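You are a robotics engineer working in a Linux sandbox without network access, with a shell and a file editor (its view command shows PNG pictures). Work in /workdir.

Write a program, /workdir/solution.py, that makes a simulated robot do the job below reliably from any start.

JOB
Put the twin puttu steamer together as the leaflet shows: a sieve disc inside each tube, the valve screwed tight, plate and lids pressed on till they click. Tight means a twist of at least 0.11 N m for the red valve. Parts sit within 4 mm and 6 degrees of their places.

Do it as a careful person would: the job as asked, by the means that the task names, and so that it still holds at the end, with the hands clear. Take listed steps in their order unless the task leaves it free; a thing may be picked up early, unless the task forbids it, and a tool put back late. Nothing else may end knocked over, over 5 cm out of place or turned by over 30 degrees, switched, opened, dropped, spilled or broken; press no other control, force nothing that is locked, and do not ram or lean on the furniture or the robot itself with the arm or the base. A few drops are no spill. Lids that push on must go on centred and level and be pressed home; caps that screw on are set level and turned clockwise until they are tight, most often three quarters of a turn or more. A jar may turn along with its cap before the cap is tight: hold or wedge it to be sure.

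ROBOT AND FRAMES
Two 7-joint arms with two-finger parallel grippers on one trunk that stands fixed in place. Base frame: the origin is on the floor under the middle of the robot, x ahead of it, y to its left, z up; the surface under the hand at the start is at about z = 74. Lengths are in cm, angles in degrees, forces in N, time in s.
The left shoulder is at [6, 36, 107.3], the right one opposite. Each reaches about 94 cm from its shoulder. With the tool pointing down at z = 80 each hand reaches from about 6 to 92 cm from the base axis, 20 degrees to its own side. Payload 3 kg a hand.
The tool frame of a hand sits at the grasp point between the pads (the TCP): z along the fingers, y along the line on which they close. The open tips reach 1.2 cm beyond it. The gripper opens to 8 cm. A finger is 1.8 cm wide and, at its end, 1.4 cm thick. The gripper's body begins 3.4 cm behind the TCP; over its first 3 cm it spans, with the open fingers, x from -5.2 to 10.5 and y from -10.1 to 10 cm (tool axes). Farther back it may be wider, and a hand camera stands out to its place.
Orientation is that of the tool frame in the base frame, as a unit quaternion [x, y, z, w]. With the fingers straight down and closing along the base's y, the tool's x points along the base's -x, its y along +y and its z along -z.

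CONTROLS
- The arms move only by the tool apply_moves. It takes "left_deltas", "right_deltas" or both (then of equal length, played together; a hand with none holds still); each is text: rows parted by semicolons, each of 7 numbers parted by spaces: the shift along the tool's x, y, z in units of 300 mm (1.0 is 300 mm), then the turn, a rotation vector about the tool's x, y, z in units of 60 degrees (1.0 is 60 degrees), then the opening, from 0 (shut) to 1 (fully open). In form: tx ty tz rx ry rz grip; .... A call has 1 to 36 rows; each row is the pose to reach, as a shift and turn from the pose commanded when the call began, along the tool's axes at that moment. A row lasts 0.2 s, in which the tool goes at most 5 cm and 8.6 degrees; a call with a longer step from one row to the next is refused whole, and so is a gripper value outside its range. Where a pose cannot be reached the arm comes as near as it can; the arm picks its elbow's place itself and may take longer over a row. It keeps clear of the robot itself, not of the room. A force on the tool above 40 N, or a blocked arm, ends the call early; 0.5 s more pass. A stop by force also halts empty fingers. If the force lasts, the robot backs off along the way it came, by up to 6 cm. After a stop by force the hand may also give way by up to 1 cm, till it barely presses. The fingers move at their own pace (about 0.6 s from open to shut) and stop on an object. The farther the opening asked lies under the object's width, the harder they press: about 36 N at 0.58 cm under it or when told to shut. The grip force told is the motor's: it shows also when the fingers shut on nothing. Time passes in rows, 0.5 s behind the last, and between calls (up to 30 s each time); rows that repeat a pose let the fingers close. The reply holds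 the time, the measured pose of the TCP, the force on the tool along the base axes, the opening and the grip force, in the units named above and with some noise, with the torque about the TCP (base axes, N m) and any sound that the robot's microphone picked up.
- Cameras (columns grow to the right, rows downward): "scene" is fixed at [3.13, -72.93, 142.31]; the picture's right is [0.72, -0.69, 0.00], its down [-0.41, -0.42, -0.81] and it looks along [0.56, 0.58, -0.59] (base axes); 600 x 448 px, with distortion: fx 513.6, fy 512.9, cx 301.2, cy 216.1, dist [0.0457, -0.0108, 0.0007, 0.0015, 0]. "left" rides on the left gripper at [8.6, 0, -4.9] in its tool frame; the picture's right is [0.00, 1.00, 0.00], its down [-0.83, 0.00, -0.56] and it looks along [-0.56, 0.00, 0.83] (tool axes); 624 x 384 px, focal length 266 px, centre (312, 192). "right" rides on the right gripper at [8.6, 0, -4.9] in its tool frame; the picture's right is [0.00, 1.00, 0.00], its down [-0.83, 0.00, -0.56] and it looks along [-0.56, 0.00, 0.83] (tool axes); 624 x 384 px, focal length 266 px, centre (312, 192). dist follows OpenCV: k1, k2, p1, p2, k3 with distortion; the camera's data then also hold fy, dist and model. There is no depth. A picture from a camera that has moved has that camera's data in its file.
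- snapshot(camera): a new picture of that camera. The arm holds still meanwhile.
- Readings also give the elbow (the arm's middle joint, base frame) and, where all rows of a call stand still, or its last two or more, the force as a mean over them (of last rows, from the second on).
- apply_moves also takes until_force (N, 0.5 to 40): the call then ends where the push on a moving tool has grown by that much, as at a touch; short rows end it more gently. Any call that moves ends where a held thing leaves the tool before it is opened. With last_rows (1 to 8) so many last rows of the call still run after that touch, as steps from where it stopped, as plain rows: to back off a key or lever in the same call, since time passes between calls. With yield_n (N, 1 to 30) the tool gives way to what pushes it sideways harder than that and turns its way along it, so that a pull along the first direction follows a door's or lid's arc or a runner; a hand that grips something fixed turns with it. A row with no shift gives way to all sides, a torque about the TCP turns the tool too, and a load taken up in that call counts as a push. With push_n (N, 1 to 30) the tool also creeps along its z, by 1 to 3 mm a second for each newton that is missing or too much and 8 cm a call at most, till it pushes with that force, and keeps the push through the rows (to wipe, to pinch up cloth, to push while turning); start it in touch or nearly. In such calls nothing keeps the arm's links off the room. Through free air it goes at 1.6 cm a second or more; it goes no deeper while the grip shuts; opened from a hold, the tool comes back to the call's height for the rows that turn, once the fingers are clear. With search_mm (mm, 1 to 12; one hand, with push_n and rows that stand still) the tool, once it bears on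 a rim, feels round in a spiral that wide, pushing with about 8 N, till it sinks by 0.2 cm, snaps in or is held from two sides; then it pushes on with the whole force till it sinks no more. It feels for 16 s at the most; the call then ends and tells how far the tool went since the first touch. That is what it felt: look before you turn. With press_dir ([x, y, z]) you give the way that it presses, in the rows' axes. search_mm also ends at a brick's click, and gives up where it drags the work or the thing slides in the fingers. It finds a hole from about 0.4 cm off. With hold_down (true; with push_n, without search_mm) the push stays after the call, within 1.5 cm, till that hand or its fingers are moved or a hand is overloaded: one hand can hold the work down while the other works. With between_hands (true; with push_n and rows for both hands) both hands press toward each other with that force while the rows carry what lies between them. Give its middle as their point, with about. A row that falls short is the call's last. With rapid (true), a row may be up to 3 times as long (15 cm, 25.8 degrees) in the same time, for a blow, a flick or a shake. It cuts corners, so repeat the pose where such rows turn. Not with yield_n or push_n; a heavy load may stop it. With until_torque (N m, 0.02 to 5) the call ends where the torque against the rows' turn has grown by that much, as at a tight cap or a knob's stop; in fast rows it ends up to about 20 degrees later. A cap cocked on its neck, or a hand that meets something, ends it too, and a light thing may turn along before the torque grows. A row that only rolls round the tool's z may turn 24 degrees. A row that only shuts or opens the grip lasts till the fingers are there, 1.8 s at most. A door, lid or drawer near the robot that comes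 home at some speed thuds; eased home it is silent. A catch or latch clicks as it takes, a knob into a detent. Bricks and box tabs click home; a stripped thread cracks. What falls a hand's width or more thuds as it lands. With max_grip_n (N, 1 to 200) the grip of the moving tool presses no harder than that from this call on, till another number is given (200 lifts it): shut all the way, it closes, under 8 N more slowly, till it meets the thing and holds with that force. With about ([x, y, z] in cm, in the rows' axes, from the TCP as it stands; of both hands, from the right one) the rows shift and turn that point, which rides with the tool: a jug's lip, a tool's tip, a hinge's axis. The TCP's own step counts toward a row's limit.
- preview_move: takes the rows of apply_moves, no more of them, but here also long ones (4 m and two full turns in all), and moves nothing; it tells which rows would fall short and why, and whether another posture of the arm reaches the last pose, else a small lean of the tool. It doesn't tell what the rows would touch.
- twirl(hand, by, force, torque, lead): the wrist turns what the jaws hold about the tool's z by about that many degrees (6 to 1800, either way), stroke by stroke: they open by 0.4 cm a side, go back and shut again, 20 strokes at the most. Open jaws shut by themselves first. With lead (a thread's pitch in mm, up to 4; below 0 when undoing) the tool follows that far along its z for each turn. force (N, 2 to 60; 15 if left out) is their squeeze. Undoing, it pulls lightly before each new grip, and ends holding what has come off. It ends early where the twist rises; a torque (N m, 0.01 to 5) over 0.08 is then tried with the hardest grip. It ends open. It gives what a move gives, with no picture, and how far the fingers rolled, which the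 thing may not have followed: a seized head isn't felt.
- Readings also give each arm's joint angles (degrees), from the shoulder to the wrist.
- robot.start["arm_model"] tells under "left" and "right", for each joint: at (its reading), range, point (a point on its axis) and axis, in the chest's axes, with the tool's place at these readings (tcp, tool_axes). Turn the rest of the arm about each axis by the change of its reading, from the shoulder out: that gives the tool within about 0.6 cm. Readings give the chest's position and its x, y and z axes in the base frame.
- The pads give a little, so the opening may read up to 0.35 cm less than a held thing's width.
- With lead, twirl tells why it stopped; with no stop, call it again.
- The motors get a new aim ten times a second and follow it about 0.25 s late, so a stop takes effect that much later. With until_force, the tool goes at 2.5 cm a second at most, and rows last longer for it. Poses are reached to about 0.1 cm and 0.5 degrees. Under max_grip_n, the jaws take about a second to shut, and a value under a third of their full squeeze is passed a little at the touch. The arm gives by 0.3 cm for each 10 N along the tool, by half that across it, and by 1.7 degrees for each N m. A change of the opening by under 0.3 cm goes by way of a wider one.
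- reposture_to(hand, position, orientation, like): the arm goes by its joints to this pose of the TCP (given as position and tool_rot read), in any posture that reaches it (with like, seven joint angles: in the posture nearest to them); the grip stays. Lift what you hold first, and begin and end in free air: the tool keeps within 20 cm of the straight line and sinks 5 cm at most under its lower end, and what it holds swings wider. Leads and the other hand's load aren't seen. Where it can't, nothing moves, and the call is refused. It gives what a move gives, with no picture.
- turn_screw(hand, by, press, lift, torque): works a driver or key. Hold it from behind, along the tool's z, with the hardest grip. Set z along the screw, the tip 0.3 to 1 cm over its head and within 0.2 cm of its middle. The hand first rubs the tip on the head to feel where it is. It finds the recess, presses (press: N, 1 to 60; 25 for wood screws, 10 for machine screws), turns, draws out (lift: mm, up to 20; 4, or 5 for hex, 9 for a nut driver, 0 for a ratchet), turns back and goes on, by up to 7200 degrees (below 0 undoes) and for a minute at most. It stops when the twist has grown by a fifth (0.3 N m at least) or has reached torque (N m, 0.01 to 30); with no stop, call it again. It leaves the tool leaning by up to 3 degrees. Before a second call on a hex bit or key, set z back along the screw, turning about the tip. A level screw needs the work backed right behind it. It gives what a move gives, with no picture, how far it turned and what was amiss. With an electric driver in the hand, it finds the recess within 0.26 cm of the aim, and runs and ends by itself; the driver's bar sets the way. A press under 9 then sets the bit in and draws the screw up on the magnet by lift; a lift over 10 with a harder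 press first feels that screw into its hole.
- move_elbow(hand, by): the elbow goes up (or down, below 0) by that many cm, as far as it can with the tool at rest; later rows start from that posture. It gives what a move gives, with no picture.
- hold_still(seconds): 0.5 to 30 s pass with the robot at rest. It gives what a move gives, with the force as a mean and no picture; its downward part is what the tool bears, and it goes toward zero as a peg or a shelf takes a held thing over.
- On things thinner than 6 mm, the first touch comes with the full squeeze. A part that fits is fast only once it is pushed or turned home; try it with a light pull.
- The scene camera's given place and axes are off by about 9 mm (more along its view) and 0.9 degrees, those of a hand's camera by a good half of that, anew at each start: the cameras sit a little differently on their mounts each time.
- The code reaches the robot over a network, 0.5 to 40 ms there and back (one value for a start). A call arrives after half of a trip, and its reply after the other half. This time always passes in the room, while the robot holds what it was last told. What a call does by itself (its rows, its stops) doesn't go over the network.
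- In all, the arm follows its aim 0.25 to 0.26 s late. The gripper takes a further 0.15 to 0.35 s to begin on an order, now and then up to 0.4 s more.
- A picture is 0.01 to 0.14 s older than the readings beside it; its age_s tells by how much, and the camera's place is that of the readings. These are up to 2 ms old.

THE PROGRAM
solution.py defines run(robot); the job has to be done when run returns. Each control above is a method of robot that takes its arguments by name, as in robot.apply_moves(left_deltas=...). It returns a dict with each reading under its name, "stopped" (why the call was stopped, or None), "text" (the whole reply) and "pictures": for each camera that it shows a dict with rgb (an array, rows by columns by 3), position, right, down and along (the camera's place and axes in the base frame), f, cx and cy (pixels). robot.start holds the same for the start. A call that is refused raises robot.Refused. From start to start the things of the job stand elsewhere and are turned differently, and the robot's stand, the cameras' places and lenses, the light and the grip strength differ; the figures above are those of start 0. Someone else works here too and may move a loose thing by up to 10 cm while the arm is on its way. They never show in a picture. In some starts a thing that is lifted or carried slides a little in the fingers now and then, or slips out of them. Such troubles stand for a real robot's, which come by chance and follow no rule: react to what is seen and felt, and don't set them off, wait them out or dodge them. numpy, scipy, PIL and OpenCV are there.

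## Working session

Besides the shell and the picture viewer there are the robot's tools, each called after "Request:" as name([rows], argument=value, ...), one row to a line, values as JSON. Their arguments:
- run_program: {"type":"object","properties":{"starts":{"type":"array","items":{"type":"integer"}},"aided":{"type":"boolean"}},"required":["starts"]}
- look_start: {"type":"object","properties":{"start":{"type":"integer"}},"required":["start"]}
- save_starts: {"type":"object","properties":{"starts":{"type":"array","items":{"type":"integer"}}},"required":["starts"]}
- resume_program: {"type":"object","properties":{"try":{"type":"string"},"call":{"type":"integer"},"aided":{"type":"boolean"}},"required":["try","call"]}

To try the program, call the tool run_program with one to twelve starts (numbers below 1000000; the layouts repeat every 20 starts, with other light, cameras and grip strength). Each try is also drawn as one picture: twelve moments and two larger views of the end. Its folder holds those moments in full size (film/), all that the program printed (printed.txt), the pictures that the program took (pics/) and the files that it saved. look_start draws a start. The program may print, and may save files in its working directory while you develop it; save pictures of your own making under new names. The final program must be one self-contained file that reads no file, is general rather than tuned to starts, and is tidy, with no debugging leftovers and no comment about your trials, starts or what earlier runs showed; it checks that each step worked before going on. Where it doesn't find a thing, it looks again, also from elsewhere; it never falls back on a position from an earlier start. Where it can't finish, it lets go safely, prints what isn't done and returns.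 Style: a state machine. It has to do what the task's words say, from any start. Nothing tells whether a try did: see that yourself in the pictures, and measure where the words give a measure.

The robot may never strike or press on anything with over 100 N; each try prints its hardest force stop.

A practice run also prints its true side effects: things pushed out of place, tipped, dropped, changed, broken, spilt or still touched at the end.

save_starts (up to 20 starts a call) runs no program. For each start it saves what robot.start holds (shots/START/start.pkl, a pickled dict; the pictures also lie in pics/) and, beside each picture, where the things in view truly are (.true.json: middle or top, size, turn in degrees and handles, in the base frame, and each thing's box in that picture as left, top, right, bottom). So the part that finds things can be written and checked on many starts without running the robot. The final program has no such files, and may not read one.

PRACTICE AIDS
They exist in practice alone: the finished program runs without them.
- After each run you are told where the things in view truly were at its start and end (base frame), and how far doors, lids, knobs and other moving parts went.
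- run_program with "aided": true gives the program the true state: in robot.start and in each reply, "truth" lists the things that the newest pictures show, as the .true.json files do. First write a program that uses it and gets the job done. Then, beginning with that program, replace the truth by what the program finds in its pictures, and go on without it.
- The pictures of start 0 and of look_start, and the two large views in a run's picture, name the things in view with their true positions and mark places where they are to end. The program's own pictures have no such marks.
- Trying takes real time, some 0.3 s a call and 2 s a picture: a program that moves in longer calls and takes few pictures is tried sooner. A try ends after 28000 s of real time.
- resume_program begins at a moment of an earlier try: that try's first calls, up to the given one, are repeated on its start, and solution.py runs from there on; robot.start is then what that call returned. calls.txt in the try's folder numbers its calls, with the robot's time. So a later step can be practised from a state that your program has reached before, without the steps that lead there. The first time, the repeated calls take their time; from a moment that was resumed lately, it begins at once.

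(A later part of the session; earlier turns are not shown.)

```bash
cd /workdir; cat src/a_base.py src/b_world.py
```

```text
"""Assemble the twin puttu steamer with two arms and their hand cameras.

Lengths are in cm, angles in degrees, forces in N and torques in N m.  A pose is a
4 x 4 matrix.  A part's own frame has its origin in the middle of its foot, z up.
"""
import itertools
import math
from collections import Counter, namedtuple
from contextlib import suppress
from dataclasses import dataclass

import cv2
import numpy as np
from scipy.spatial.transform import Rotation

# ------------------------------------------------------------------ frames

UP = np.array([0.0, 0.0, 1.0])
DOWN = np.diag([-1.0, 1.0, -1.0, 1.0])


def pose(at=(0, 0, 0), yaw=0.0, lean=0.0, roll=0.0):
    """The pose at a point, turned about z, then about its own y and x."""
    (cz, cy, cx), (sz, sy, sx) = (f(np.radians([yaw, lean, roll])) for f in (np.cos, np.sin))
    return np.array([[cz * cy, cz * sy * sx - sz * cx, cz * sy * cx + sz * sx, at[0]],
                     [sz * cy, sz * sy * sx + cz * cx, sz * sy * cx - cz * sx, at[1]],
                     [-sy, cy * sx, cy * cx, at[2]],
                     [0.0, 0.0, 0.0, 1.0]])


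def angles(frame):
    """Yaw, lean and roll of a pose."""
    return np.degrees([math.atan2(frame[1, 0], frame[0, 0]),
                       -math.asin(np.clip(frame[2, 0], -1, 1)),
                       math.atan2(frame[2, 1], frame[2, 2])])


def inverse(frame):
    return np.linalg.inv(frame)


def carry(frame, points):
    """Points given in a frame, expressed in that frame's parent."""
    return np.asarray(points, float) @ frame[:3, :3].T + frame[:3, 3]


def shifted(frame, by):
    moved = frame.copy()
    moved[:3, 3] += by
    return moved


def raised(frame, by):
    return shifted(frame, by * UP)


def turn_vector(frame):
    return Rotation.from_matrix(frame[:3, :3]).as_rotvec(degrees=True)


def gap(one, other):
    """Distance and angle between two poses."""
    step = inverse(one) @ other
    return np.linalg.norm(step[:3, 3]), np.linalg.norm(turn_vector(step))


def apart(one, other):
    """Distance between two poses, seen from above."""
    return math.hypot(*(one[:2, 3] - other[:2, 3]))


def tilt(frame):
    return math.degrees(math.acos(np.clip(frame[2, 2], -1, 1)))


def unit(vector):
    return vector / (np.linalg.norm(vector, axis=-1, keepdims=True) + 1e-9)


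def wrap(angle, middle=0.0):
    return (angle - middle + 180) % 360 - 180 + middle


# ------------------------------------------------------------------ the steamer's parts

TABLE = 74.0
SOCKETS = ((3.825, 0.0), (-3.825, 0.0))
NIPPLE = (0.0, -5.8)
HANDLE = namedtuple('Handle', 'middle half_width height')(11.0, 2.4, 6.1)

Solid = namedtuple('Solid', 'radius low high bore at', defaults=(-1.0, (0.0, 0.0)))


@dataclass(frozen=True)
class Kind:
    """What the leaflet's parts measure, and how each is held and seated."""
    name: str
    count: int
    solids: tuple
    holds: tuple = ()        # (x, y, z, yaw) of the grasp point in the part's frame
    width: tuple = (0, 0)    # the opening reads between these when the part is held
    opening: float = 8.0     # to reach round the part
    release: float = 8.0     # to let go of it in its seat
    seat: float = 0.0        # its foot when it is home, over the pot's foot
    entry: float = 0.0       # its foot over the seat where it may first touch
    slack: float = 0.5       # it has gone in if it stops no higher than this over the seat
    presses: tuple = ()      # the forces that are tried till it clicks
    round: bool = True

    @property
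    def radius(self):
        return max(solid.radius + math.hypot(*solid.at) for solid in self.solids)

    @property
    def height(self):
        return max((solid.high for solid in self.solids), default=0.0)


POT = Kind('pot', 1, (Solid(9.0, 1.0, 7.0, 8.0), Solid(8.2, 7.0, 9.5, 7.5),
                      *(Solid(2.9, 5.4, 6.4, at=(x, 0.0)) for x in (-9.9, 9.9))), round=False)
GASKET = Kind('gasket', 1, (Solid(8.2, 1.2, 1.45, 7.0), Solid(7.2, 0.0, 1.45, 7.0)),
              holds=((0, 7.58, 1.6, 0), (0, -7.58, 1.6, 0)), width=(0.8, 1.5),
              opening=3.6, release=2.8, seat=8.3, entry=1.2, slack=1.15)
PLATE = Kind('plate', 1, (Solid(8.2, 1.2, 1.5), Solid(6.9, 0.0, 1.2), Solid(0.35, 1.5, 2.7, at=NIPPLE),
                          *(Solid(3.05, 1.5, 3.6, 2.95, at) for at in SOCKETS)),
             holds=tuple((x, y, 3.0, yaw + skew) for x, y in SOCKETS for yaw in (0, 180) for skew in (0, -20, 20)),
             width=(5.7, 6.3), seat=8.6, entry=1.2, slack=0.7, presses=(22.0, 30.0), round=False)
VALVE = Kind('valve', 1, (Solid(1.25, 0.65, 2.6), Solid(0.8, 0.0, 0.65)),
             holds=((0, 0, 1.9, 0),), width=(2.1, 2.75), opening=5.5, release=3.6,
             seat=10.5, entry=1.0, slack=0.6)
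SIEVE = Kind('sieve', 2, (Solid(2.2, 0.0, 0.35), Solid(0.8, 0.35, 3.5)),
             holds=((0, 0, 3.1, 0),), width=(1.2, 1.7), opening=5.0, release=2.2, seat=10.1, entry=2.1)
TUBE = Kind('tube', 2, (Solid(2.55, 0.0, 13.5, 2.45), Solid(2.7, 6.1, 10.55, 2.45)),
            holds=((0, 0, 11.8, 0),), width=(4.9, 5.65), release=7.0, seat=10.1, entry=3.6)
LID = Kind('lid', 2, (Solid(2.85, 0.0, 1.15), Solid(1.0, 1.85, 3.0)),
           holds=((0, 0, 2.7, 0),), width=(1.7, 2.15), opening=5.5, release=4.0,
           seat=22.7, entry=0.9, slack=0.45, presses=(6.0, 8.0))
LEAFLET = Kind('leaflet', 1, (), round=False)
ORDER = (GASKET, PLATE, VALVE, SIEVE, TUBE, LID)


class Part:
    def __init__(self, kind, frame):
        self.kind = kind
        self.pose = frame
        self.slot = None     # its place in the steamer once it is fitted

    def outline(self):
        """Points round the part, in its own frame."""
        turns = np.radians(np.arange(0, 360, 30))
        return np.array([(solid.at[0] + solid.radius * math.cos(turn), solid.at[1] + solid.radius * math.sin(turn), z)
                         for solid in self.kind.solids for z in (solid.low, solid.high) for turn in turns])

    def columns(self):
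        """Upright cylinders (x, y, radius, top) that cover the part."""
        slant = math.sin(math.radians(tilt(self.pose)))
        found = []
        for solid in self.kind.solids:
            steps = 2 + int(slant * (solid.high - solid.low) / 2)
            axis = carry(self.pose, [(*solid.at, z) for z in np.linspace(solid.high, solid.low, steps)])
            for x, y, z in axis[:1] if tilt(self.pose) < 6 else axis:
                found.append((x, y, solid.radius, z + solid.radius * slant))
        return found


class Leaflet(Part):
    """The standing card: its pose is the middle of its front edge, x pointing into it."""
    HALF_WIDTH, HEIGHT, SLOPE = 21.0, 26.5, math.radians(30)

    def __init__(self, frame):
        super().__init__(LEAFLET, frame)

    def distance(self, points):
        x, y, z = carry(inverse(self.pose), points).T
        face = z * math.sin(self.SLOPE) - x * math.cos(self.SLOPE)
        return np.maximum.reduce([face, -x, np.abs(y) - self.HALF_WIDTH, z - self.HEIGHT])


class Obstacles:
    """Things as columns standing on the table, so that going straight up is always safe."""

    def __init__(self, parts, leaflet=None):
        self.columns = np.array([column for part in parts for column in part.columns()], float).reshape(-1, 4)
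        self.leaflet = leaflet

    def distance(self, points):
        x, y, radius, top = self.columns.T
        side = np.hypot(points[:, :1] - x, points[:, 1:2] - y) - radius
        above = points[:, 2:] - top
        both = np.where((side > 0) & (above > 0), np.hypot(side, above), np.maximum(side, above))
        nearest = both.min(axis=1, initial=99.0)
        return np.minimum(nearest, self.leaflet.distance(points)) if self.leaflet else nearest


class World:
    """Where everything was last seen."""

    def __init__(self):
        self.pot = None
        self.leaflet = None
        self.parts = []

    def things(self, without=()):
        return [part for part in [self.pot] + self.parts if part and part not in without]

    def obstacles(self, without=()):
        return Obstacles(self.things(without), self.leaflet)

    def loose(self, kind=None):
        return [part for part in self.parts if part.slot is None and kind in (None, part.kind)]

    def missing(self, kind):
        return kind.count - sum(part.kind is kind for part in self.parts)

    def fitted(self, kind, slot=None):
        return next((part for part in self.steamer() if part.kind is kind and slot in (None, part.slot)), None)

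    def steamer(self):
        return self.things(self.loose())

    def open_slots(self, kind):
        """Where a part of this kind is still wanted; the plate's two ways round are its slots."""
        if kind is PLATE:
            return [] if self.fitted(PLATE) else [0, 1]
        return [slot for slot in range(kind.count) if not self.fitted(kind, slot)]

    def seat(self, kind, slot):
        """The pose that a part has when it is home."""
        if kind in (GASKET, PLATE):
            return self.pot.pose @ pose((0, 0, kind.seat), 180 * slot)
        if kind is LID:
            return self.fitted(TUBE, slot).pose @ pose((0, 0, LID.seat - TUBE.seat))
        at = NIPPLE if kind is VALVE else SOCKETS[slot]
        return self.fitted(PLATE).pose @ pose((*at, kind.seat - PLATE.seat))
```

```bash
cd /workdir; cat src/c_motion.py src/d_plan.py
```

```text
# ------------------------------------------------------------------ the robot

FULL_OPENING = 8.0
TIP = 1.2
CAMERA_MOUNT = np.array([8.6, 0.0, -4.9])
CAMERA_ALONG = np.array([-0.562, 0.0, 0.827])


def box_points(low, high, spacing):
    """Points on the faces of a box."""
    axes = [np.linspace(a, b, 1 + math.ceil((b - a) / spacing)) for a, b in zip(low, high)]
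    grid = np.array(list(itertools.product(*axes)))
    return grid[(np.isclose(grid, low) | np.isclose(grid, high)).any(axis=1)]


HAND = np.vstack([box_points((-2.2, -10.2, -11.5), (2.2, 10.2, -3.4), 2.0),     # body
                  box_points((-5.2, -1.8, -9.2), (-2.2, 1.8, -5.2), 2.0),       # box on its back
                  box_points((6.8, -1.9, -9.6), (11.2, 1.9, -4.9), 2.0),        # camera
                  box_points((2.2, -0.6, -11.0), (6.8, 0.6, -8.0), 2.5),        # camera's stalk
                  box_points((-4.2, -4.2, -30.0), (4.2, 4.2, -11.5), 4.2)])     # wrist
LINK_RADIUS = 6.5


def finger_boxes(opening):
    """Lowest and highest corners of the boxes that make up both fingers, in the tool's frame."""
    boxes = []
    for inner, outer, back, front in ((0.0, 1.4, -0.9, TIP), (0.5, 2.0, -2.0, -0.9), (1.0, 2.6, -3.4, -2.0)):
        near, far = opening / 2 + inner, opening / 2 + outer
        boxes += [((-0.9, near, back), (0.9, far, front)), ((-0.9, -far, back), (0.9, -near, front))]
    return boxes


def finger_points(opening):
    return np.array([corner for box in finger_boxes(opening) for corner in itertools.product(*zip(*box))])


class Mishap(Exception):
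    """Something did not go as planned."""


class OutOfReach(Mishap):
    """The arm has come only near a pose."""


class Link:
    """The calls to the robot, with its latest readings and the sounds heard."""

    def __init__(self, robot):
        self.robot = robot
        self.readings = dict(robot.start)
        self.sounds = []

    def call(self, name, **arguments):
        try:
            reply = getattr(self.robot, name)(**arguments)
        except self.robot.Refused as refusal:
            raise Mishap(f'{name} was refused: {refusal}') from refusal
        self.readings.update(reply)
        if reply.get('heard'):
            self.sounds.append(str(reply['heard']))
        return reply


Posture = namedtuple('Posture', 'strain links')


class Arm:
    UPPER_ARM, FOREARM, HUB, OFFSET, CRANK = 32.66, 39.28, 20.7, 8.8, math.radians(12.1)
    ROW_SHIFT, ROW_TURN, ROWS = 30.0, 60.0, 36

    def __init__(self, link, name):
        self.link, self.name = link, name
        self.side = 1 if name == 'left' else -1
        model = link.readings['arm_model'][name]
        self.shoulder = np.array(link.readings['chest position']) + model['point'][0]
        self.twist_range = sorted(self.side * limit for limit in model['range'][6])
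        self.rest = list(self.joints)
        self.opening = FULL_OPENING
        self.load = None     # the held part
        self.hold = None     # its pose in the tool's frame

    def reading(self, what):
        return self.link.readings[f'{self.name}_{what}']

    @property
    def pose(self):
        frame = pose(self.reading('position'))
        frame[:3, :3] = Rotation.from_quat(self.reading('tool_rot')).as_matrix()
        return frame

    @property
    def joints(self):
        return self.reading('joint angles')

    @property
    def width(self):
        return self.reading('gripper_width')

    def held(self):
        """The held part where it is now."""
        return Part(self.load.kind, self.pose @ self.hold)

    def bearing(self, frame):
        x, y = frame[:2, 3] - self.shoulder[:2]
        return math.degrees(math.atan2(y, x))

    def heading(self, frame):
        """Yaw, lean and roll of a tool pose, with the yaw in the turn that the wrist allows."""
        yaw, lean, roll = angles(frame @ DOWN)
        return np.array([wrap(yaw, self.bearing(frame) + np.mean(self.twist_range)), lean, roll])

    def posture(self, frame):
        """The easiest way for the arm to stand at a tool pose: the elbow up, the wrist off its limits."""
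        low, high = self.twist_range
        twist = np.tile(np.arange(low + 12, high - 12, 1.0), 2)
        back = -frame[:3, 2]
        across = np.outer(np.cos(np.radians(twist)), frame[:3, 0]) + np.outer(np.sin(np.radians(twist)), frame[:3, 1])
        wrist = frame[:3, 3] + self.HUB * back + self.OFFSET * across
        reach = np.linalg.norm(self.shoulder - wrist, axis=1)
        inward = (self.shoulder - wrist) / reach[:, None]
        corner = np.arccos(np.clip((self.FOREARM ** 2 + reach ** 2 - self.UPPER_ARM ** 2)
                                   / (2 * self.FOREARM * reach), -1, 1))
        along, sideways = inward @ back, (inward * across).sum(axis=1)
        ratio = np.cos(corner + self.CRANK) / np.hypot(along, sideways)
        bend = np.arctan2(sideways, along) + np.repeat([1, -1], len(twist) // 2) * np.arccos(np.clip(ratio, -1, 1))
        forearm = np.outer(np.cos(bend), back) + np.sin(bend)[:, None] * across
        bulge = unit(forearm - (forearm * inward).sum(axis=1)[:, None] * inward)
        swivel = np.degrees(np.arccos(np.clip(bulge[:, 2] / np.sqrt(1 - inward[:, 2] ** 2), -1, 1)))
        roll = np.degrees(np.arccos(np.clip((np.cross(bulge, inward) * np.cross(back, across)).sum(axis=1), -1, 1)))
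        bend = wrap(np.degrees(bend), 73)
        strain = (swivel / 12 + (roll / 70) ** 2 + np.abs(twist) / 120
                  + np.maximum(0, 40 - np.minimum(twist - low, high - twist)) / 15
                  + np.maximum(0, reach - 66) / 2 + np.maximum(0, 28 - reach) / 2)
        strain[(np.abs(ratio) > 1) | (reach > 70.8) | (reach < 23.5) | (bend < -22) | (bend > 168)
               | (roll > 140) | (swivel > 50)] = math.inf
        best = np.argmin(strain if strain.min() < math.inf else reach)
        elbow = wrist[best] + self.FOREARM * (math.cos(corner[best]) * inward[best] + math.sin(corner[best]) * bulge[best])
        return Posture(strain[best], np.linspace(wrist[best], elbow, 6))

    def rows(self, start, frames):
        rows = []
        for frame in frames:
            step = inverse(start) @ frame
            row = [*step[:3, 3] / self.ROW_SHIFT, *turn_vector(step) / self.ROW_TURN, self.opening / FULL_OPENING]
            rows.append(' '.join(f'{value:.5f}' for value in row))
        return {f'{self.name}_deltas': '; '.join(rows)}

    def play(self, frames, rest=1, **options):
        """Go through poses, one to a row.  Returns why the robot stopped early, or None."""
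        start, frames = self.pose, list(frames) + [frames[-1]] * rest
        while frames:
            count = 1
            while count < min(len(frames), self.ROWS) and gap(start, frames[count])[1] < 172:
                count += 1
            stopped = self.link.call('apply_moves', **self.rows(start, frames[:count]), **options)['stopped']
            if self.load and self.width < self.load.kind.width[0] - 0.5:
                lost, self.load = self.load, None
                raise Mishap(f'the {lost.kind.name} slipped out of the fingers')
            if stopped:
                return stopped
            start, frames = frames[count - 1], frames[count:]
        return None

    def line(self, start, goal, speed, turn=8.0):
        """Poses from one to another that gather and lose speed gently."""
        first, last = self.heading(start), self.heading(goal)
        need = max(np.linalg.norm(goal[:3, 3] - start[:3, 3]) / speed, np.linalg.norm(last - first) / turn)
        count = math.ceil(need) + 2 if need > 0.4 else 1
        steps = np.array([min(k + 1, count - k, 3) for k in range(count)])
        return [pose(start[:3, 3] + share * (goal[:3, 3] - start[:3, 3]), *(first + share * (last - first))) @ DOWN
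                for share in steps.cumsum() / steps.sum()]

    def glide(self, goal, speed=2.0):
        self.follow(self.line(self.pose, goal, speed))

    def follow(self, frames):
        """Go through free air to the last of these poses."""
        stopped = self.play(frames)
        distance, angle = gap(self.pose, frames[-1])
        if stopped:
            raise Mishap(f'the {self.name} hand was {stopped}')
        if distance > 2.0 or angle > 5.0:
            raise OutOfReach(f'the {self.name} hand did not reach its goal')

    def settle(self, goal):
        """Work off what is left of a move."""
        for _ in range(2):
            distance, angle = gap(self.pose, goal)
            if distance > 0.06 or angle > 0.25:
                self.glide(goal, 1.0)

    def lower(self, goal, force, step):
        """Go down over a pose and to it, until something pushes back.  Returns whether it did."""
        depth = self.pose[2, 3] - goal[2, 3]
        heights = np.linspace(depth, 0, 1 + max(1, math.ceil(depth / step)))[1:]
        return bool(self.play([raised(goal, height) for height in heights], until_force=force))

    def grip(self, opening):
        self.opening = opening
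        self.play([self.pose], rest=2)

    def room(self, frame, obstacles, opening=None):
        """Least distance of the hand and forearm, and of the fingers, from the things about."""
        hand = carry(frame, HAND)
        fingers = carry(frame, finger_points(self.opening if opening is None else opening))
        links = self.posture(frame).links
        return (min(obstacles.distance(hand).min(), hand[:, 2].min() - TABLE,
                    obstacles.distance(links).min() - LINK_RADIUS, links[:, 2].min() - TABLE - LINK_RADIUS),
                obstacles.distance(fingers).min())

    def clear_height(self, frame, obstacles):
        """The least height at which the hand and its load clear everything, at this place and turn."""
        low, high = TABLE, TABLE + 42
        while high - low > 0.5:
            trial = raised(frame, (low + high) / 2 - frame[2, 3])
            room = min(self.room(trial, obstacles))
            if self.load:
                load = carry(trial @ self.hold, self.load.outline())
                room = min(room, obstacles.distance(load).min() + 0.7, load[:, 2].min() - TABLE + 0.7)
            low, high = (low, trial[2, 3]) if room > 2.5 else (trial[2, 3], high)
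        return high

    def travel(self, goal, obstacles):
        """Go over the things in the way: an empty hand at one height, a load slowly and as low as it can."""
        start = self.pose
        speed, ramp = (1.6, 2.0) if self.load else (4.6, 0.0)
        way = [start] + self.line(start, raised(goal, start[2, 3] - goal[2, 3]), speed)
        needs = np.array([self.clear_height(frame, obstacles) for frame in way])
        needs[[0, -1]] = np.maximum(needs[[0, -1]], (start[2, 3], goal[2, 3]))
        rows = np.arange(len(way))
        heights = (needs - ramp * np.maximum(0, np.abs(rows[:, None] - rows) - 2)).max(axis=1)
        way = [raised(frame, height - frame[2, 3]) for frame, height in zip(way, heights)]
        self.follow(self.line(start, way[0], speed) + way[1:] + self.line(way[-1], goal, speed))


# ------------------------------------------------------------------ planning

LEANS = (0, 12, -12, 24, -24, 36, -36)
LOOK_HEIGHT = 9.0

Transfer = namedtuple('Transfer', 'cost arm part grasp pick_spin slot place_spin spot')
Tightening = namedtuple('Tightening', 'cost turner holder wedge')


def strain(arm, frame, above):
    """What a tool pose costs the arm, if it must also get this far above it; infinite beyond its limits."""
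    return max(arm.posture(raised(frame, height)).strain for height in (0.0, above))


def pose_cost(arm, frame, opening, obstacles, own, above):
    """Strain plus the risk of touching; own holds what the fingers, but not the hand, may come near."""
    cost = strain(arm, frame, above)
    if cost == math.inf:
        return cost
    hand, fingers = arm.room(frame, obstacles, opening)
    if hand < 1.0 or fingers < 0.4 or own.distance(carry(frame, HAND)).min() < 0.4:
        return math.inf
    return cost + max(0, 3.5 - hand) + max(0, 1.5 - fingers)


def grasps(kind):
    """Tool poses in the part's frame, each with what it costs."""
    for (x, y, z, yaw), lean in itertools.product(kind.holds, LEANS):
        angle = math.radians(lean)
        corner = TIP * (math.cos(angle) - 1) + 0.9 * abs(math.sin(angle))
        grasp = pose((x, y, z + corner), yaw, lean) @ DOWN
        hides_seat = x * grasp[0, 0] < 0
        yield grasp, abs(lean) / 8 + abs(wrap(2 * yaw)) / 80 + 1.5 * hides_seat


def best_spin(arm, frame, grasp, spins, opening, obstacles, own, above):
    """The cheapest turn about the part's axis for this grasp: (cost, spin)."""
    return min((pose_cost(arm, frame @ pose(yaw=spin) @ grasp, opening, obstacles, own, above), spin)
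               for spin in (range(0, 360, 15) if spins else (0,)))


def beneath(world, kind, slot):
    """The fitted parts that the fingers come near by design when this part is seated."""
    shared = [part for part in world.steamer() if part.kind in (POT, GASKET, PLATE)]
    return shared + [part for part in world.steamer() if part.slot == slot and part.kind in (SIEVE, TUBE)
                     and kind is not VALVE]


def plan_transfer(world, arms, part, targets, without=()):
    """The cheapest way to take a part to one of the targets, each (slot, spot on the table, extra cost)."""
    kind, best = part.kind, None
    around_pick = world.obstacles([part, *without])
    own_pick = Obstacles([part])
    places = []
    for slot, spot, extra in targets:
        frame = world.seat(kind, slot) if spot is None else spot
        near = beneath(world, kind, slot) if spot is None else []
        own = Obstacles(near + [Part(kind, frame)])
        places.append((slot, spot, extra, frame, world.obstacles([part, *near, *without]), own))
    for arm, (grasp, cost) in itertools.product(arms, grasps(kind)):
        if best and cost >= best.cost:
            continue
        pick, pick_spin = best_spin(arm, part.pose, grasp, kind.round, kind.opening, around_pick, own_pick, 14.0)
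        for slot, spot, extra, frame, around, own in places if pick < math.inf else ():
            spins = kind.round or spot is not None
            place, place_spin = best_spin(arm, frame, grasp, spins, kind.release, around, own, 8.0)
            total = cost + pick + place + extra
            if total < (best.cost if best else math.inf):
                best = Transfer(total, arm, part, grasp, pick_spin, slot, place_spin, spot)
    return best


def vantage(point, distance, yaw, lean):
    """The tool pose from which the hand's camera looks at a point from this far."""
    frame = pose(point, yaw, lean) @ DOWN
    return frame @ pose(-CAMERA_MOUNT - distance * CAMERA_ALONG)


def wedges():
    """Tool poses in the pot's frame with the shut fingers beside a handle, where they stop it turning clockwise."""
    tips = np.array(list(itertools.product((-0.9, 0.9), (-1.4, 1.4), (-0.9, TIP))))
    for yaw, skew, lean in itertools.product((0, 180), range(-40, 41, 10), (-16, -22, -28, -35, -43, -52)):
        frame = pose((-HANDLE.middle, 0, HANDLE.height), skew, lean) @ DOWN
        frame[1, 3] = HANDLE.half_width + 0.25 - carry(frame, tips)[:, 1].min()
        yield pose(yaw=yaw) @ frame, abs(skew) / 40


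def plan_tightening(world, arms, plate, without=()):
    """Which hand turns the valve, and where the other one wedges a handle of the pot."""
    best = None
    around = world.obstacles([*world.steamer(), *without])
    steamer = Obstacles(world.steamer() + [Part(PLATE, plate)])
    valve = plate @ pose((*NIPPLE, VALVE.seat - PLATE.seat))
    for turner, holder in itertools.permutations(arms):
        turning = pose(carry(valve, VALVE.holds[0][:3]), turner.bearing(valve)) @ DOWN
        sweep = np.vstack([carry(turning @ pose(yaw=yaw), HAND) for yaw in range(0, 360, 20)])
        effort = strain(turner, turning, 10.0)
        if effort == math.inf or around.distance(sweep).min() < 1.0:
            continue
        turner_links = turner.posture(turning).links

        def off_sweep(points):
            side = np.hypot(*(points[:, :2] - valve[:2, 3]).T) - np.hypot(*HAND[:, :2].T).max()
            return np.maximum(side, sweep[:, 2].min() - points[:, 2]).min()
        for wedge, cost in wedges():
            frame = world.pot.pose @ wedge
            hand, links = carry(frame, HAND), holder.posture(frame).links
            room = min(off_sweep(hand), off_sweep(links) - LINK_RADIUS,
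                       nearest(links, turner_links) - 2 * LINK_RADIUS, nearest(turner_links, hand) - LINK_RADIUS)
            if room > 1.5:
                cost += effort + pose_cost(holder, frame, 0.0, around, steamer, 12.0) + max(0, 5 - room)
                if cost < (best.cost if best else math.inf):
                    best = Tightening(cost, turner, holder, wedge)
    return best


def nearest(points, others):
    return np.linalg.norm(points[:, None] - others[None], axis=2).min()


def free_spots(world, part):
    """Places on the table with room for a part, the roomiest and nearest first."""
    grid = np.array([(x, y, TABLE) for x in np.arange(40, 73, 4.0) for y in np.arange(-44, 45, 4.0)])
    room = world.obstacles([part]).distance(grid) - part.kind.radius
    merit = np.minimum(room, 12) - 0.08 * np.linalg.norm(grid - part.pose[:3, 3], axis=1)
    spots = []
    for index in np.argsort(-merit):
        if room[index] > 3 and all(np.linalg.norm(grid[index] - spot[:3, 3]) > 9 for spot in spots):
            spots.append(pose(grid[index]))
    return spots
```

```bash
cd /workdir; cat src/e_edges.py
```

```text
# ------------------------------------------------------------------ edges in pictures

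# An edge's colour says how its inner side differs from its outer one, as weights for the
# differences of log brightness, log red/green and log green/blue.
COLOURS = {'grey': (0, -6.5, 0), 'dark': (-2.5, 0, 0), 'red': (0, 3.0, -1.5), 'orange': (0, 3.0, 1.5),
           'brass': (0, 0, 3.5), 'any': (0, 0, 0), 'line': (0, 0, 0)}

# A ring is the corner between a flat face (looking up, 1, or down, -1) and a round wall (an
# inner wall has a negative radius).  It shows with its face, with its wall, or as an outline.
Ring = namedtuple('Ring', 'radius z face shows colour at', defaults=((0.0, 0.0),))
Flanks = namedtuple('Flanks', 'radius low high colour at', defaults=((0.0, 0.0),))
Straight = namedtuple('Straight', 'start end inward colour')


def outline(radius, low, high, colour, at=(0.0, 0.0)):
    return [Ring(radius, high, 1, 'outline', colour, at), Ring(radius, low, -1, 'outline', colour, at),
            Flanks(radius, low, high, colour, at)]


def handle_edges(side):
    return [Straight((side * 12.15, -1.7, 6.44), (side * 12.15, 1.7, 6.44), (-side, 0, 0), 'grey')] + [
        Straight((side * 9.4, y, 6.4), (side * 11.6, y, 6.4), (0, -y, 0), 'grey') for y in (-2.37, 2.37)]


EDGES = {
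    POT: [Ring(8.21, 9.55, 1, 'face', 'grey'), Ring(-7.56, 9.39, 1, 'wall', 'any'),
          *handle_edges(1), *handle_edges(-1)],
    GASKET: [Ring(8.22, 1.44, 1, 'face', 'orange'), Ring(-7.02, 1.43, 1, 'outline', 'orange'),
             Ring(-6.96, 0.02, -1, 'outline', 'orange')],
    PLATE: [Ring(8.21, 1.47, 1, 'face', 'grey'), *outline(0.35, 1.55, 2.65, 'brass', NIPPLE),
            *(Ring(3.0, 3.61, 1, 'face', 'line', at) for at in SOCKETS),
            *(Flanks(0.42, 1.5, 2.4, 'brass', at) for at in SOCKETS)],
    VALVE: [Ring(1.2, 2.56, 1, 'outline', 'red'), Ring(1.2, 2.62, 1, 'wall', 'any'),
            Ring(1.27, 0.67, -1, 'outline', 'red'), Flanks(1.29, 0.7, 2.5, 'red')],
    SIEVE: [Ring(2.2, 0.31, 1, 'face', 'grey'), Ring(0.79, 3.46, 1, 'face', 'grey'), Flanks(0.8, 0.5, 3.4, 'any')],
    TUBE: [Ring(2.52, 13.51, 1, 'face', 'line'), Ring(2.61, 10.56, 1, 'wall', 'dark'),
           Ring(2.7, 6.13, -1, 'wall', 'dark'), Flanks(2.72, 6.2, 10.4, 'dark')],
    LID: [Ring(2.83, 1.08, 1, 'face', 'grey'), *outline(1.0, 1.86, 2.93, 'dark')],
    LEAFLET: [Straight((0, -20, 0), (0, 20, 0), (1, 0, 1.7), 'grey'),
              *(Straight((0, y, 0), (9.2, y, 16), (0, -y, 0), 'grey') for y in (-21, 21))],
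}

Samples = namedtuple('Samples', 'points normals weights line plain')


class Camera:
    """A hand's camera: where it is said to sit on the tool, and how far off that is."""

    def __init__(self, picture, tool):
        self.mount = inverse(tool) @ self.stated(picture)
        self.error = np.eye(4)

    @staticmethod
    def stated(picture):
        frame = pose(picture['position'])
        frame[:3, :3] = Rotation.from_matrix(np.column_stack([picture[k] for k in ('right', 'down', 'along')])).as_matrix()
        return frame


class View:
    """One picture of a hand's camera."""

    def __init__(self, picture, camera, opening):
        self.camera, self.opening = camera, opening
        self.stated = camera.stated(picture)
        self.tool = self.stated @ inverse(camera.mount)
        self.focal, self.centre = picture['f'], np.array([picture['cx'], picture['cy']]) - 0.5
        self.size = np.array(picture['rgb'].shape[1::-1])
        self.rgb = picture['rgb'].astype(np.float32)
        self.blurred = {}

    @property
    def pose(self):
        return self.stated @ self.camera.error

    def distance(self, part):
        return np.linalg.norm(self.pose[:3, 3] - carry(part.pose, part.kind.height * UP))

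    def image(self, blur):
        """Planes: the root of red, green and blue, then log brightness, log red/green and log green/blue."""
        if blur not in self.blurred:
            rgb = cv2.GaussianBlur(self.rgb, (0, 0), blur) + 6
            red, green, blue = np.log(rgb).transpose(2, 0, 1)
            self.blurred[blur] = np.sqrt(rgb), np.dstack([np.log(rgb.mean(axis=2)), red - green, green - blue])
        return self.blurred[blur]

    def pixels(self, points):
        local = carry(inverse(self.pose), points)
        return local[..., :2] / np.maximum(local[..., 2:], 0.1) * self.focal + self.centre

    def inside(self, pixels):
        return ((pixels > 3) & (pixels < self.size - 4)).all(axis=-1)

    def behind_fingers(self, points):
        frame = inverse(self.tool)
        start, eye = carry(frame, points)[..., None, :], carry(frame, self.pose[:3, 3])
        low, high = (np.array(corners) for corners in zip(*finger_boxes(self.opening)))
        ray = eye - start + 1e-9
        one, other = (low - 0.12 - start) / ray, (high + 0.12 - start) / ray
        enter, leave = np.minimum(one, other).max(axis=-1), np.maximum(one, other).min(axis=-1)
        return (np.maximum(enter, 0) < np.minimum(leave, 1)).any(axis=-1)

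    def hidden(self, points, part, margin):
        """Which points a part hides, taken to be larger by the margin."""
        frame = inverse(part.pose)
        local, eye = carry(frame, points), carry(frame, self.pose[:3, 3])
        ray = eye - local + 1e-9
        hidden = np.zeros(len(points), bool)
        for solid in part.kind.solids:
            ends = np.sort((np.array([[solid.low - margin], [solid.high + margin]]) - local[:, 2]) / ray[:, 2], axis=0)
            first, last = np.clip(ends, 0, 1)
            flat = local[:, :2] - solid.at
            nearest = np.clip(-(flat * ray[:, :2]).sum(axis=1) / (ray[:, :2] ** 2).sum(axis=1), first, last)
            radii = [np.hypot(*(flat + share[:, None] * ray[:, :2]).T) for share in (nearest, first, last)]
            hidden |= (first < last) & (radii[0] < solid.radius + margin) & (np.maximum(*radii[1:]) > solid.bore - margin)
        return hidden

    def trace(self, edge, eye, spacing):
        """Points, tangents and inward directions along an edge, in its part's frame."""
        if isinstance(edge, Straight):
            start, end = np.array(edge.start, float), np.array(edge.end, float)
            points = np.linspace(start, end, 2 + int(np.linalg.norm(end - start) / spacing))
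            return points, unit(end - start) + 0 * points, unit(np.array(edge.inward, float)) + 0 * points
        centre = np.array([*edge.at, 0.0])
        if isinstance(edge, Flanks):
            away = np.hypot(*(eye - centre)[:2])
            heights = np.linspace(edge.low, edge.high, 3 + int((edge.high - edge.low) / spacing))[1:-1]
            if away < edge.radius + 0.25 * abs(eye[2] - edge.high):
                heights = heights[:0]
            turn = math.atan2(*(eye - centre)[1::-1]) + np.repeat([-1, 1], len(heights)) * math.acos(min(edge.radius / away, 1))
            out = np.column_stack([np.cos(turn), np.sin(turn), 0 * turn])
            return centre + edge.radius * out + np.outer(np.tile(heights, 2), UP), UP + 0 * out, -out
        turn = np.linspace(0, 2 * math.pi, int(np.clip(6.3 * abs(edge.radius) / spacing, 12, 120)), endpoint=False)
        out = np.column_stack([np.cos(turn), np.sin(turn), 0 * turn])
        points = centre + abs(edge.radius) * out + edge.z * UP
        wall, face = out * np.sign(edge.radius), edge.face * UP + 0 * out
        sees_wall, sees_face = (((eye - points) * normal).sum(axis=1) > 0 for normal in (wall, face))
        shown, inward = {'face': (sees_face, -wall), 'wall': (sees_wall, -face),
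                         'outline': (sees_wall ^ sees_face, -wall - face)}[edge.shows]
        return points[shown], np.cross(UP, out)[shown], inward[shown]

    def samples(self, part, others=(), spacing=3.0):
        """The points on a part's edges that this picture should show, some pixels apart."""
        eye = carry(inverse(part.pose), self.pose[:3, 3])
        edges = EDGES[part.kind]
        traces = [self.trace(edge, eye, spacing * np.linalg.norm(eye) / self.focal) for edge in edges]
        points, tangents, inward = (np.vstack(column) for column in zip(*traces))
        colours = np.array([edge.colour for edge, trace in zip(edges, traces) for _ in trace[0]])
        here, ahead, within = (self.pixels(carry(part.pose, points + 0.02 * step)) for step in (0, tangents, inward))
        normals = unit((ahead - here)[:, ::-1] * (1, -1))
        normals *= np.sign(((within - here) * normals).sum(axis=1, keepdims=True))
        points = carry(part.pose, points)
        keep = ~self.hidden(points, part, -0.08)
        for other in others:
            if other is not part and apart(other.pose, part.pose) < 22:
                keep &= ~self.hidden(points, other, 0.12)
        weights = np.array([COLOURS[colour] for colour in colours]).reshape(-1, 3)
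        return Samples(points[keep], normals[keep], weights[keep], (colours == 'line')[keep],
                       ~weights.any(axis=1)[keep])

    def respond(self, pixels, samples, blur=0.6):
        """How much the picture looks like each sample's edge at these pixels (rows of them): 0 to 1."""
        roots, logs = self.image(blur)

        def at(image, offset):
            place = (pixels + offset * samples.normals).astype(np.float32)
            return cv2.remap(image, place, None, cv2.INTER_LINEAR, borderMode=cv2.BORDER_REPLICATE)
        reach = 0.5 + blur
        strength = np.linalg.norm(at(roots, reach) - at(roots, -reach), axis=-1)
        inner, outer = at(logs, 2 * reach), at(logs, -2 * reach)
        if samples.line.any():
            middle = at(roots, 0).mean(axis=-1)
            one, other = (middle - at(roots, side * 1.5 * reach).mean(axis=-1) for side in (1, -1))
            strength = np.where(samples.line, np.maximum(0, one + other + np.minimum(one, other)), strength)
        match = np.clip(((inner - outer) * samples.weights).sum(axis=-1), 0, 1)
        return strength ** 2 / (strength ** 2 + 1.0), np.where(samples.plain, 0.8, 0.25 + 0.75 * match), strength


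def scores(views, parts, shifts, others=(), coarse=0.0):
    """How well the parts' edges show in the views, for each shift of the parts: 0 to 1."""
    total, count = np.zeros(len(shifts)), np.zeros(len(shifts))
    for view, part in itertools.product(views, parts):
        least = 0.33 * coarse * view.focal / view.distance(part)
        blur = next((blur for blur in (0.6, 1.2, 2.2) if blur > least), 4.0)
        samples = view.samples(part, [*parts, *others], 2.5 + 2 * blur)
        points = samples.points + shifts[:, None]
        pixels = view.pixels(points)
        shown = view.inside(pixels) & ~view.behind_fingers(samples.points + shifts.mean(axis=0))
        if shown.any():
            clear, match, _ = view.respond(pixels, samples, blur)
            total += (clear * match * shown).sum(axis=1)
            count += shown.sum(axis=1)
    return total / (count + 6)


def grid(reach, step):
    line = np.arange(-round(reach / step), round(reach / step) + 1) * step
    return np.array([(x, y, 0.0) for x in line for y in line if math.hypot(x, y) < reach + step / 2])


def matches(view, part, others, window):
    """The part's edge points, each with how far off along its normal the picture has it, and a weight."""
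    samples = view.samples(part, others)
    pixels = view.pixels(samples.points)
    shown = view.inside(pixels) & ~view.behind_fingers(samples.points)
    if not shown.any():
        return np.zeros((0, 3)), np.zeros((0, 2)), np.zeros(0), np.zeros(0)
    offsets = np.arange(-round(2 * window) - 1, round(2 * window) + 2) / 2
    clear, match, strength = view.respond(pixels + offsets[:, None, None] * samples.normals, samples)
    peak = (strength[1:-1] >= strength[:-2]) & (strength[1:-1] > strength[2:])
    merit = peak * (clear * match * np.sqrt(strength) * np.exp(-0.5 * (offsets[:, None] / window) ** 2))[1:-1]
    best, column = merit.argmax(axis=0) + 1, np.arange(len(pixels))
    before, top, after = (strength[best + k, column] for k in (-1, 0, 1))
    offset = offsets[best] + 0.25 * np.clip((after - before) / np.maximum(2 * top - before - after, 1e-6), -1, 1)
    weight = (clear * match)[best, column] * peak.any(axis=0)
    return samples.points[shown], samples.normals[shown], offset[shown], weight[shown]


def nudge(step):
    """The small motion with these three shifts and three turns (radians)."""
    frame = pose(step[:3])
    frame[:3, :3] = Rotation.from_rotvec(step[3:]).as_matrix()
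    return frame


Body = namedtuple('Body', 'parts axes freedom')
SLIDES, TURNS, ANYHOW = (3, 3, 0, 0, 0, 0), (3, 3, 0, 0, 0, 20), (3, 3, 1, 15, 15, 0)


def fit(views, bodies, others=(), cameras=(), windows=(4, 3, 2, 1.5, 1.0)):
    """Move bodies (and correct cameras) till their edges lie on those in the views.

    A body is a group of parts that move as one.  Its freedom says how far it may be off along
    and about its axes.  Each window is how far, in pixels, an edge is looked for in one round.
    """
    spread = np.array([body.freedom for body in bodies] + [(0.5, 0.5, 0.5, 0.6, 0.6, 0.6)] * len(cameras), float)
    spread[:, 3:] = np.radians(spread[:, 3:])
    stiffness = 1 / np.maximum(spread.ravel(), 1e-7) ** 2
    moved = np.zeros(spread.shape)
    for k, camera in enumerate(cameras, len(bodies)):
        moved[k] = [*camera.error[:3, 3], *np.radians(turn_vector(camera.error))]
    everything = [part for body in bodies for part in body.parts] + list(others)
    for window in windows:
        rows, offsets, weights = [], [], []
        for view, (k, body) in itertools.product(views, enumerate(bodies)):
            for part in body.parts:
                zoom = np.clip(25 / view.distance(part), 1.0, 2.5)
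                points, normals, offset, weight = matches(view, part, everything, window * zoom)
                local = carry(inverse(view.pose), points)
                pull = np.column_stack([normals, -(normals * local[:, :2]).sum(axis=1) / local[:, 2]]) * view.focal / local[:, 2:]
                along = pull @ view.pose[:3, :3].T @ body.axes[:3, :3]
                row = np.zeros((len(points), *spread.shape))
                row[:, k] = np.hstack([along, np.cross(carry(inverse(body.axes), points), along)])
                if view.camera in cameras:
                    row[:, len(bodies) + cameras.index(view.camera)] = -np.hstack([pull, np.cross(local, pull)])
                rows.append(row.reshape(-1, spread.size) / zoom)
                offsets.append(offset / zoom)
                weights.append(weight)
        rows, offsets, weights = np.vstack(rows), np.hstack(offsets), np.hstack(weights)
        step = np.zeros(spread.size)
        for tolerance in (window, 0.6 * window, 0.4 * window, 0.35 * window):
            trust = weights / (1 + ((offsets - rows @ step) / tolerance) ** 2)
            step = np.linalg.solve(rows.T @ (rows * trust[:, None]) + np.diag(stiffness),
                                   rows.T @ (trust * offsets) - stiffness * moved.ravel())
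        moved += step.reshape(spread.shape)
        for body, part_step in zip(bodies, step.reshape(spread.shape)):
            for part in body.parts:
                part.pose = body.axes @ nudge(part_step) @ inverse(body.axes) @ part.pose
        for camera, camera_step in zip(cameras, step.reshape(spread.shape)[len(bodies):]):
            camera.error = camera.error @ nudge(camera_step)
```

```bash
cd /workdir; cat src/e_find.py src/z_dev.py
```

```text
# ------------------------------------------------------------------ finding things

SEEN = 0.45      # the least score of a thing that is there
FAINT = 0.27     # the same for one that is expected, but is partly hidden or is seen against bright metal

Sighting = namedtuple('Sighting', 'score part')


def area(x_range, y_range, step):
    return np.array([(x, y, TABLE) for x in np.arange(*x_range, step) for y in np.arange(*y_range, step)])


def score(views, parts, others=(), coarse=0.12):
    return scores(views, parts, np.zeros((1, 3)), others, coarse)[0]


def scan(views, part, spots, others, coarse):
    """The part's score with its origin over each of these spots."""
    found = np.zeros(len(spots))
    _, cells = np.unique(np.floor(spots[:, :2] / 12) @ (1, 1000), return_inverse=True)
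    for cell in range(cells.max() + 1):
        middle = spots[cells == cell].mean(axis=0)
        trial = Part(part.kind, shifted(part.pose, (middle - part.pose[:3, 3]) * (1, 1, 0)))
        found[cells == cell] = scores(views, [trial], spots[cells == cell] - middle, others, coarse)
    return found


def peaks(spots, values, count, spacing):
    """The best spots that lie some way apart."""
    values, best = values.copy(), []
    while len(best) < count and values.max() > 0:
        best.append(spots[values.argmax()])
        values[np.linalg.norm(spots - best[-1], axis=1) < spacing] = 0
    return best


def body(parts, freedom=None):
    """These parts as one body, free to move along and about the base's axes through the first of them."""
    return Body(parts, pose(parts[0].pose[:3, 3]), freedom or (SLIDES if parts[0].kind.round else TURNS))


def move(parts, motion):
    for part in parts:
        part.pose = motion @ part.pose


def turn_to_match(views, parts, turns, others=()):
    """Turn the parts together about the first one's axis by the best of these angles."""
    axes = pose(parts[0].pose[:3, 3])
    motions = [axes @ pose(yaw=turn) @ inverse(axes) for turn in turns]
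    move(parts, max(motions, key=lambda motion: score(
        views, [Part(part.kind, motion @ part.pose) for part in parts], others, 0.6)))


def slide_to_match(views, parts, reach, others=()):
    shifts = grid(reach, reach / 5)
    move(parts, pose(shifts[scores(views, parts, shifts, others, reach / 2.5).argmax()]))


def locate(views, parts, others, reach=0.7, freedom=None, least=SEEN):
    """Fit parts near where they are thought to be.  Returns whether they show; if not, they stay put."""
    before, top, motion = parts[0].pose, least - 0.12, None
    for slide in (False, True):
        if slide:
            slide_to_match(views, parts, reach, others)
        fit(views, [body(parts, freedom)], others)
        seen = score(views, parts, others)
        print('   locate', [part.kind.name for part in parts][:2], len(parts), 'score %.2f' % seen, np.round(parts[0].pose[:3, 3] - before[:3, 3], 2), 'turn %.1f' % gap(before, parts[0].pose)[1], 'SLID' * slide) if seen > top + .12 or not slide else 0  # DEV
        if seen > top + 0.12:
            top, motion = seen, parts[0].pose @ inverse(before)
        move(parts, before @ inverse(parts[0].pose))
    if motion is not None:
        move(parts, motion)
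    return motion is not None


def sightings(views, kind, frame, spots, count, others=(), coarse=1.2):
    """The likeliest places among the spots for a thing of this kind that rests in this way."""
    found = []
    for spot in peaks(spots, scan(views, Part(kind, frame), spots, others, coarse), count, 2.5):
        part = Part(kind, shifted(frame, (spot - frame[:3, 3]) * (1, 1, 0)))
        slide_to_match(views, [part], 0.7, others)
        if kind in (POT, PLATE):
            fit(views, [body([part], SLIDES)], others, windows=(4, 3))
            turn_to_match(views, [part], np.arange(0, 180 if kind is POT else 360, 6), others)
        fit(views, [body([part])], others)
        found.append(Sighting(score(views, [part], others), part))
    return found


def best(found):
    """The part that was seen best, if it was seen at all."""
    top = max(found, key=lambda sighting: sighting.score, default=None)
    return top.part if top and top.score >= SEEN else None


class Eyes:
    """Takes pictures with the hands' cameras and keeps the world in step with them."""
    ON_TABLE = pose((0, 0, TABLE))
    WORK_AREA = (24, 96), (-66, 64)

    def __init__(self, link, world, arms):
        self.link, self.world = link, world
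        self.cameras = {arm.name: Camera(link.readings['pictures'][arm.name], arm.pose) for arm in arms}

    def look(self, arm):
        picture = self.link.call('snapshot', camera=arm.name)['pictures'][arm.name]
        return View(picture, self.cameras[arm.name], arm.width)

    def spot_pot(self, views):
        """Find the pot roughly, view by view, since the cameras may not agree yet."""
        spots = area(*self.WORK_AREA, 1.0)
        self.world.pot = best([sighting for view in views
                               for sighting in sightings([view], POT, self.ON_TABLE, spots, 1, coarse=2.0)])

    def calibrate(self, views, close_views):
        """Work out how the cameras sit on the hands from the pot seen from many sides."""
        pot, cameras = self.world.pot, list(self.cameras.values())
        for camera in cameras:
            camera.error = np.eye(4)
        fit(views + close_views, [body([pot], SLIDES)], cameras=cameras, windows=(20, 15, 11, 8, 6, 4, 3))
        turn_to_match(close_views, [pot], np.arange(0, 180, 4))
        fit(views + close_views, [body([pot])], cameras=cameras, windows=(3, 2, 1.5, 1.5))
        print('   calibrated', np.round([score([view], [pot]) for view in close_views], 2), *[np.round(np.r_[c.error[:3, 3], turn_vector(c.error)], 2) for c in cameras])  # DEV
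        return all(score([view], [pot]) >= SEEN for view in close_views)

    def find_leaflet(self, views):
        spots = area((66, 98), (-28, 28), 1.0)
        found = best([sighting for yaw in range(-12, 13, 4)
                      for sighting in sightings(views, LEAFLET, self.ON_TABLE @ pose(yaw=yaw), spots, 1, coarse=2.5)])
        self.world.leaflet = found and Leaflet(found.pose)

    def find_steamer(self, views):
        steamer = self.world.steamer()
        if not locate(views, steamer, ()):
            slide_to_match(views, steamer, 11.0)
            slide_to_match(views, steamer, 2.5)
            turn_to_match(views, steamer, np.arange(-45, 46, 3))
            if not locate(views, steamer, ()):
                raise Mishap('the steamer is not to be seen')

    def find_loose(self, views):
        """Search the table for all parts that are not fitted.  Returns whether none is missing."""
        world = self.world
        world.parts = world.steamer()[1:]
        spots = area(*self.WORK_AREA, 0.7)
        spots = spots[world.obstacles().distance(spots) > -0.5]
        found = [sighting for kind in ORDER if world.missing(kind)
                 for sighting in sightings(views, kind, self.ON_TABLE, spots, world.missing(kind) + 2, world.steamer())]
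        for seen, part in sorted(found, key=lambda sighting: -sighting.score):
            taken = any(apart(part.pose, other.pose) < 2.0 for other in world.loose())
            print('   ', part.kind.name, '%.2f' % seen, np.round(part.pose[:2, 3], 1), taken) if seen > .36 else 0  # DEV
            if seen >= SEEN and world.missing(part.kind) and not taken:
                world.parts.append(part)
        return not any(world.missing(kind) for kind in ORDER)

    def find(self, view, part, least=SEEN):
        """Fit a loose part that a hand is reaching for."""
        if not locate([view], [part], self.world.things(), 1.0, least=least):
            raise Mishap(f'the {part.kind.name} is no longer where it was')

    def check_hold(self, view, arm):
        """Whether the held part has slid in the fingers; if so, note how it sits now."""
        top, slid = score([view], [arm.held()]) + 0.12, False
        print('   hold', arm.load.kind.name, 'was %.2f' % (top - .12))  # DEV
        tool, hold = arm.pose, arm.hold
        for sink, swing in itertools.product((0.0, 0.5), (0, -8, 8, -16, 16)) if top < 0.6 else [(0.0, 0)]:
            part = Part(arm.load.kind, tool @ pose((0, 0, sink), lean=swing) @ hold)
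            fit([view], [Body([part], tool, (0.5, 0.05, 0.5, 3, 6, 0))], windows=(6, 4, 3, 2, 1.5, 1.0))
            seen = score([view], [part])
            if seen > top:
                top, slid, arm.hold = seen, True, inverse(tool) @ part.pose
                print('      SLID score %.2f' % seen, np.round(arm.hold[:3, 3] - hold[:3, 3], 2), np.round(turn_vector(arm.hold @ inverse(hold)), 1))  # DEV
        return slid

    def track(self, view, arm):
        """Fit the steamer next to what the arm holds, then the plate by itself with all that stands on it."""
        steamer = self.world.steamer()
        others = steamer + ([arm.held()] if arm.load else [])
        if not locate([view], steamer, others, least=FAINT):
            raise Mishap('the steamer is no longer where it was')
        plate = self.world.fitted(PLATE)
        if plate:
            before = plate.pose
            locate([view], [plate], others, freedom=(0.3, 0.3, 0.1, 0, 0, 2))
            move([part for part in steamer if part.kind in ORDER[2:]], plate.pose @ inverse(before))

    def refit(self, view, arm, part):
        """Fit one part of the steamer by itself."""
        others = self.world.steamer() + ([arm.held()] if arm.load else [])
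        if not locate([view], [part], others, 0.5, least=FAINT):
            raise Mishap(f'the {part.kind.name} does not show in its place')

    def is_home(self, views, part):
        """Whether a part shows in its seat, level and right down."""
        trial, steamer = Part(part.kind, part.pose), self.world.things([part, *self.world.loose()])
        seen = locate(views, [trial], steamer, 0.5, (1, 1, 0.5, 4, 4, 0 if part.kind.round else 10), FAINT)
        seat = self.world.seat(part.kind, part.slot)
        print('   home', part.kind.name, seen, np.round(trial.pose[:3, 3] - seat[:3, 3], 2), 'tilt %.1f' % tilt(trial.pose), 'turn %.1f' % gap(seat, trial.pose)[1])  # DEV
        home = seen and gap(seat, trial.pose)[0] < 0.55 and tilt(trial.pose) < 5
        return home and locate(views, [part], steamer, 0.5, least=FAINT)




# ---- development wrapper
import pickle as _pickle, sys as _sys, time as _time, traceback as _tb, builtins as _b
_run = run; WALL = 2400
def run(robot):
    LOG = []; out = open('out.txt', 'w'); t0 = _time.time(); jobs = []
    def pr(*a, **k):
        _b.print('[%d %.0fs]' % (len(LOG), max([e['r'].get('time', 0) for e in LOG[-4:]] + [0])), *a, file=out, flush=True)
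    globals()['print'] = pr
    class Proxy:
        start = robot.start; Refused = robot.Refused
        def __getattr__(s, name):
            def f(**kw):
                fr = _sys._getframe(1); chain = []; job = None
                while fr:
                    if isinstance(fr.f_locals.get('self'), Job): job = fr.f_locals['self']; chain.append(fr.f_code.co_name)
                    fr = fr.f_back
                if _time.time() - t0 > WALL or len(LOG) > 1100: pr('WATCHDOG'); raise SystemExit
                r = getattr(robot, name)(**kw)
                e = dict(name=name, kw=kw, state=chain[-2] if len(chain) > 1 else '', wall=_time.time() - t0,
                         r={k: v for k, v in r.items() if k not in ('pictures',) and (k != 'text' or name == 'preview_move' or r.get('stopped'))})
                if name == 'snapshot':
                    e['cam'] = {k: v for k, v in r['pictures'][kw['camera']].items() if k != 'rgb'}
                    if job:
                        w = job.world
                        e['world'] = [(p.kind.name, p.pose.copy(), p.slot) for p in [w.pot] + w.parts if p]
                        e['leaflet'] = w.leaflet and w.leaflet.pose
                        e['arms'] = {a.name: (a.load and a.load.kind.name, None if a.hold is None else a.hold.copy()) for a in job.arms}
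                        pl = job.plan
                        e['plan'] = pl and hasattr(pl, 'part') and (pl.part.kind.name, pl.slot, pl.part.pose.copy())
                        e['mounts'] = {k: v.error.copy() for k, v in job.eyes.cameras.items()}
                LOG.append(e)
                if r.get('heard'): pr('heard', r['heard'])
                if r.get('stopped') and not any(k.startswith('until') for k in kw): pr('stopped', r['stopped'][:150])
                if name == 'snapshot' and job and r.get('truth'):
                    for a in job.arms:
                        if a.load:
                            c = carry(a.pose @ a.hold, (0, 0, a.load.kind.height / 2))
                            t = min(r['truth'], key=lambda t: np.linalg.norm(t['centre'] - c)); pr('      true held', t['name'], np.round(a.pose[:3, :3].T @ (t['centre'] - c), 2), t['tilt'])
                if len(LOG) % 25 == 0: _pickle.dump(LOG, open('log.pkl', 'wb'))
                return r
            return f
    try: _run(Proxy())
    except SystemExit: pass
    except Exception: pr(_tb.format_exc())
    pr('END wall %.0f' % (_time.time() - t0))
    _pickle.dump(LOG, open('log.pkl', 'wb'))
```

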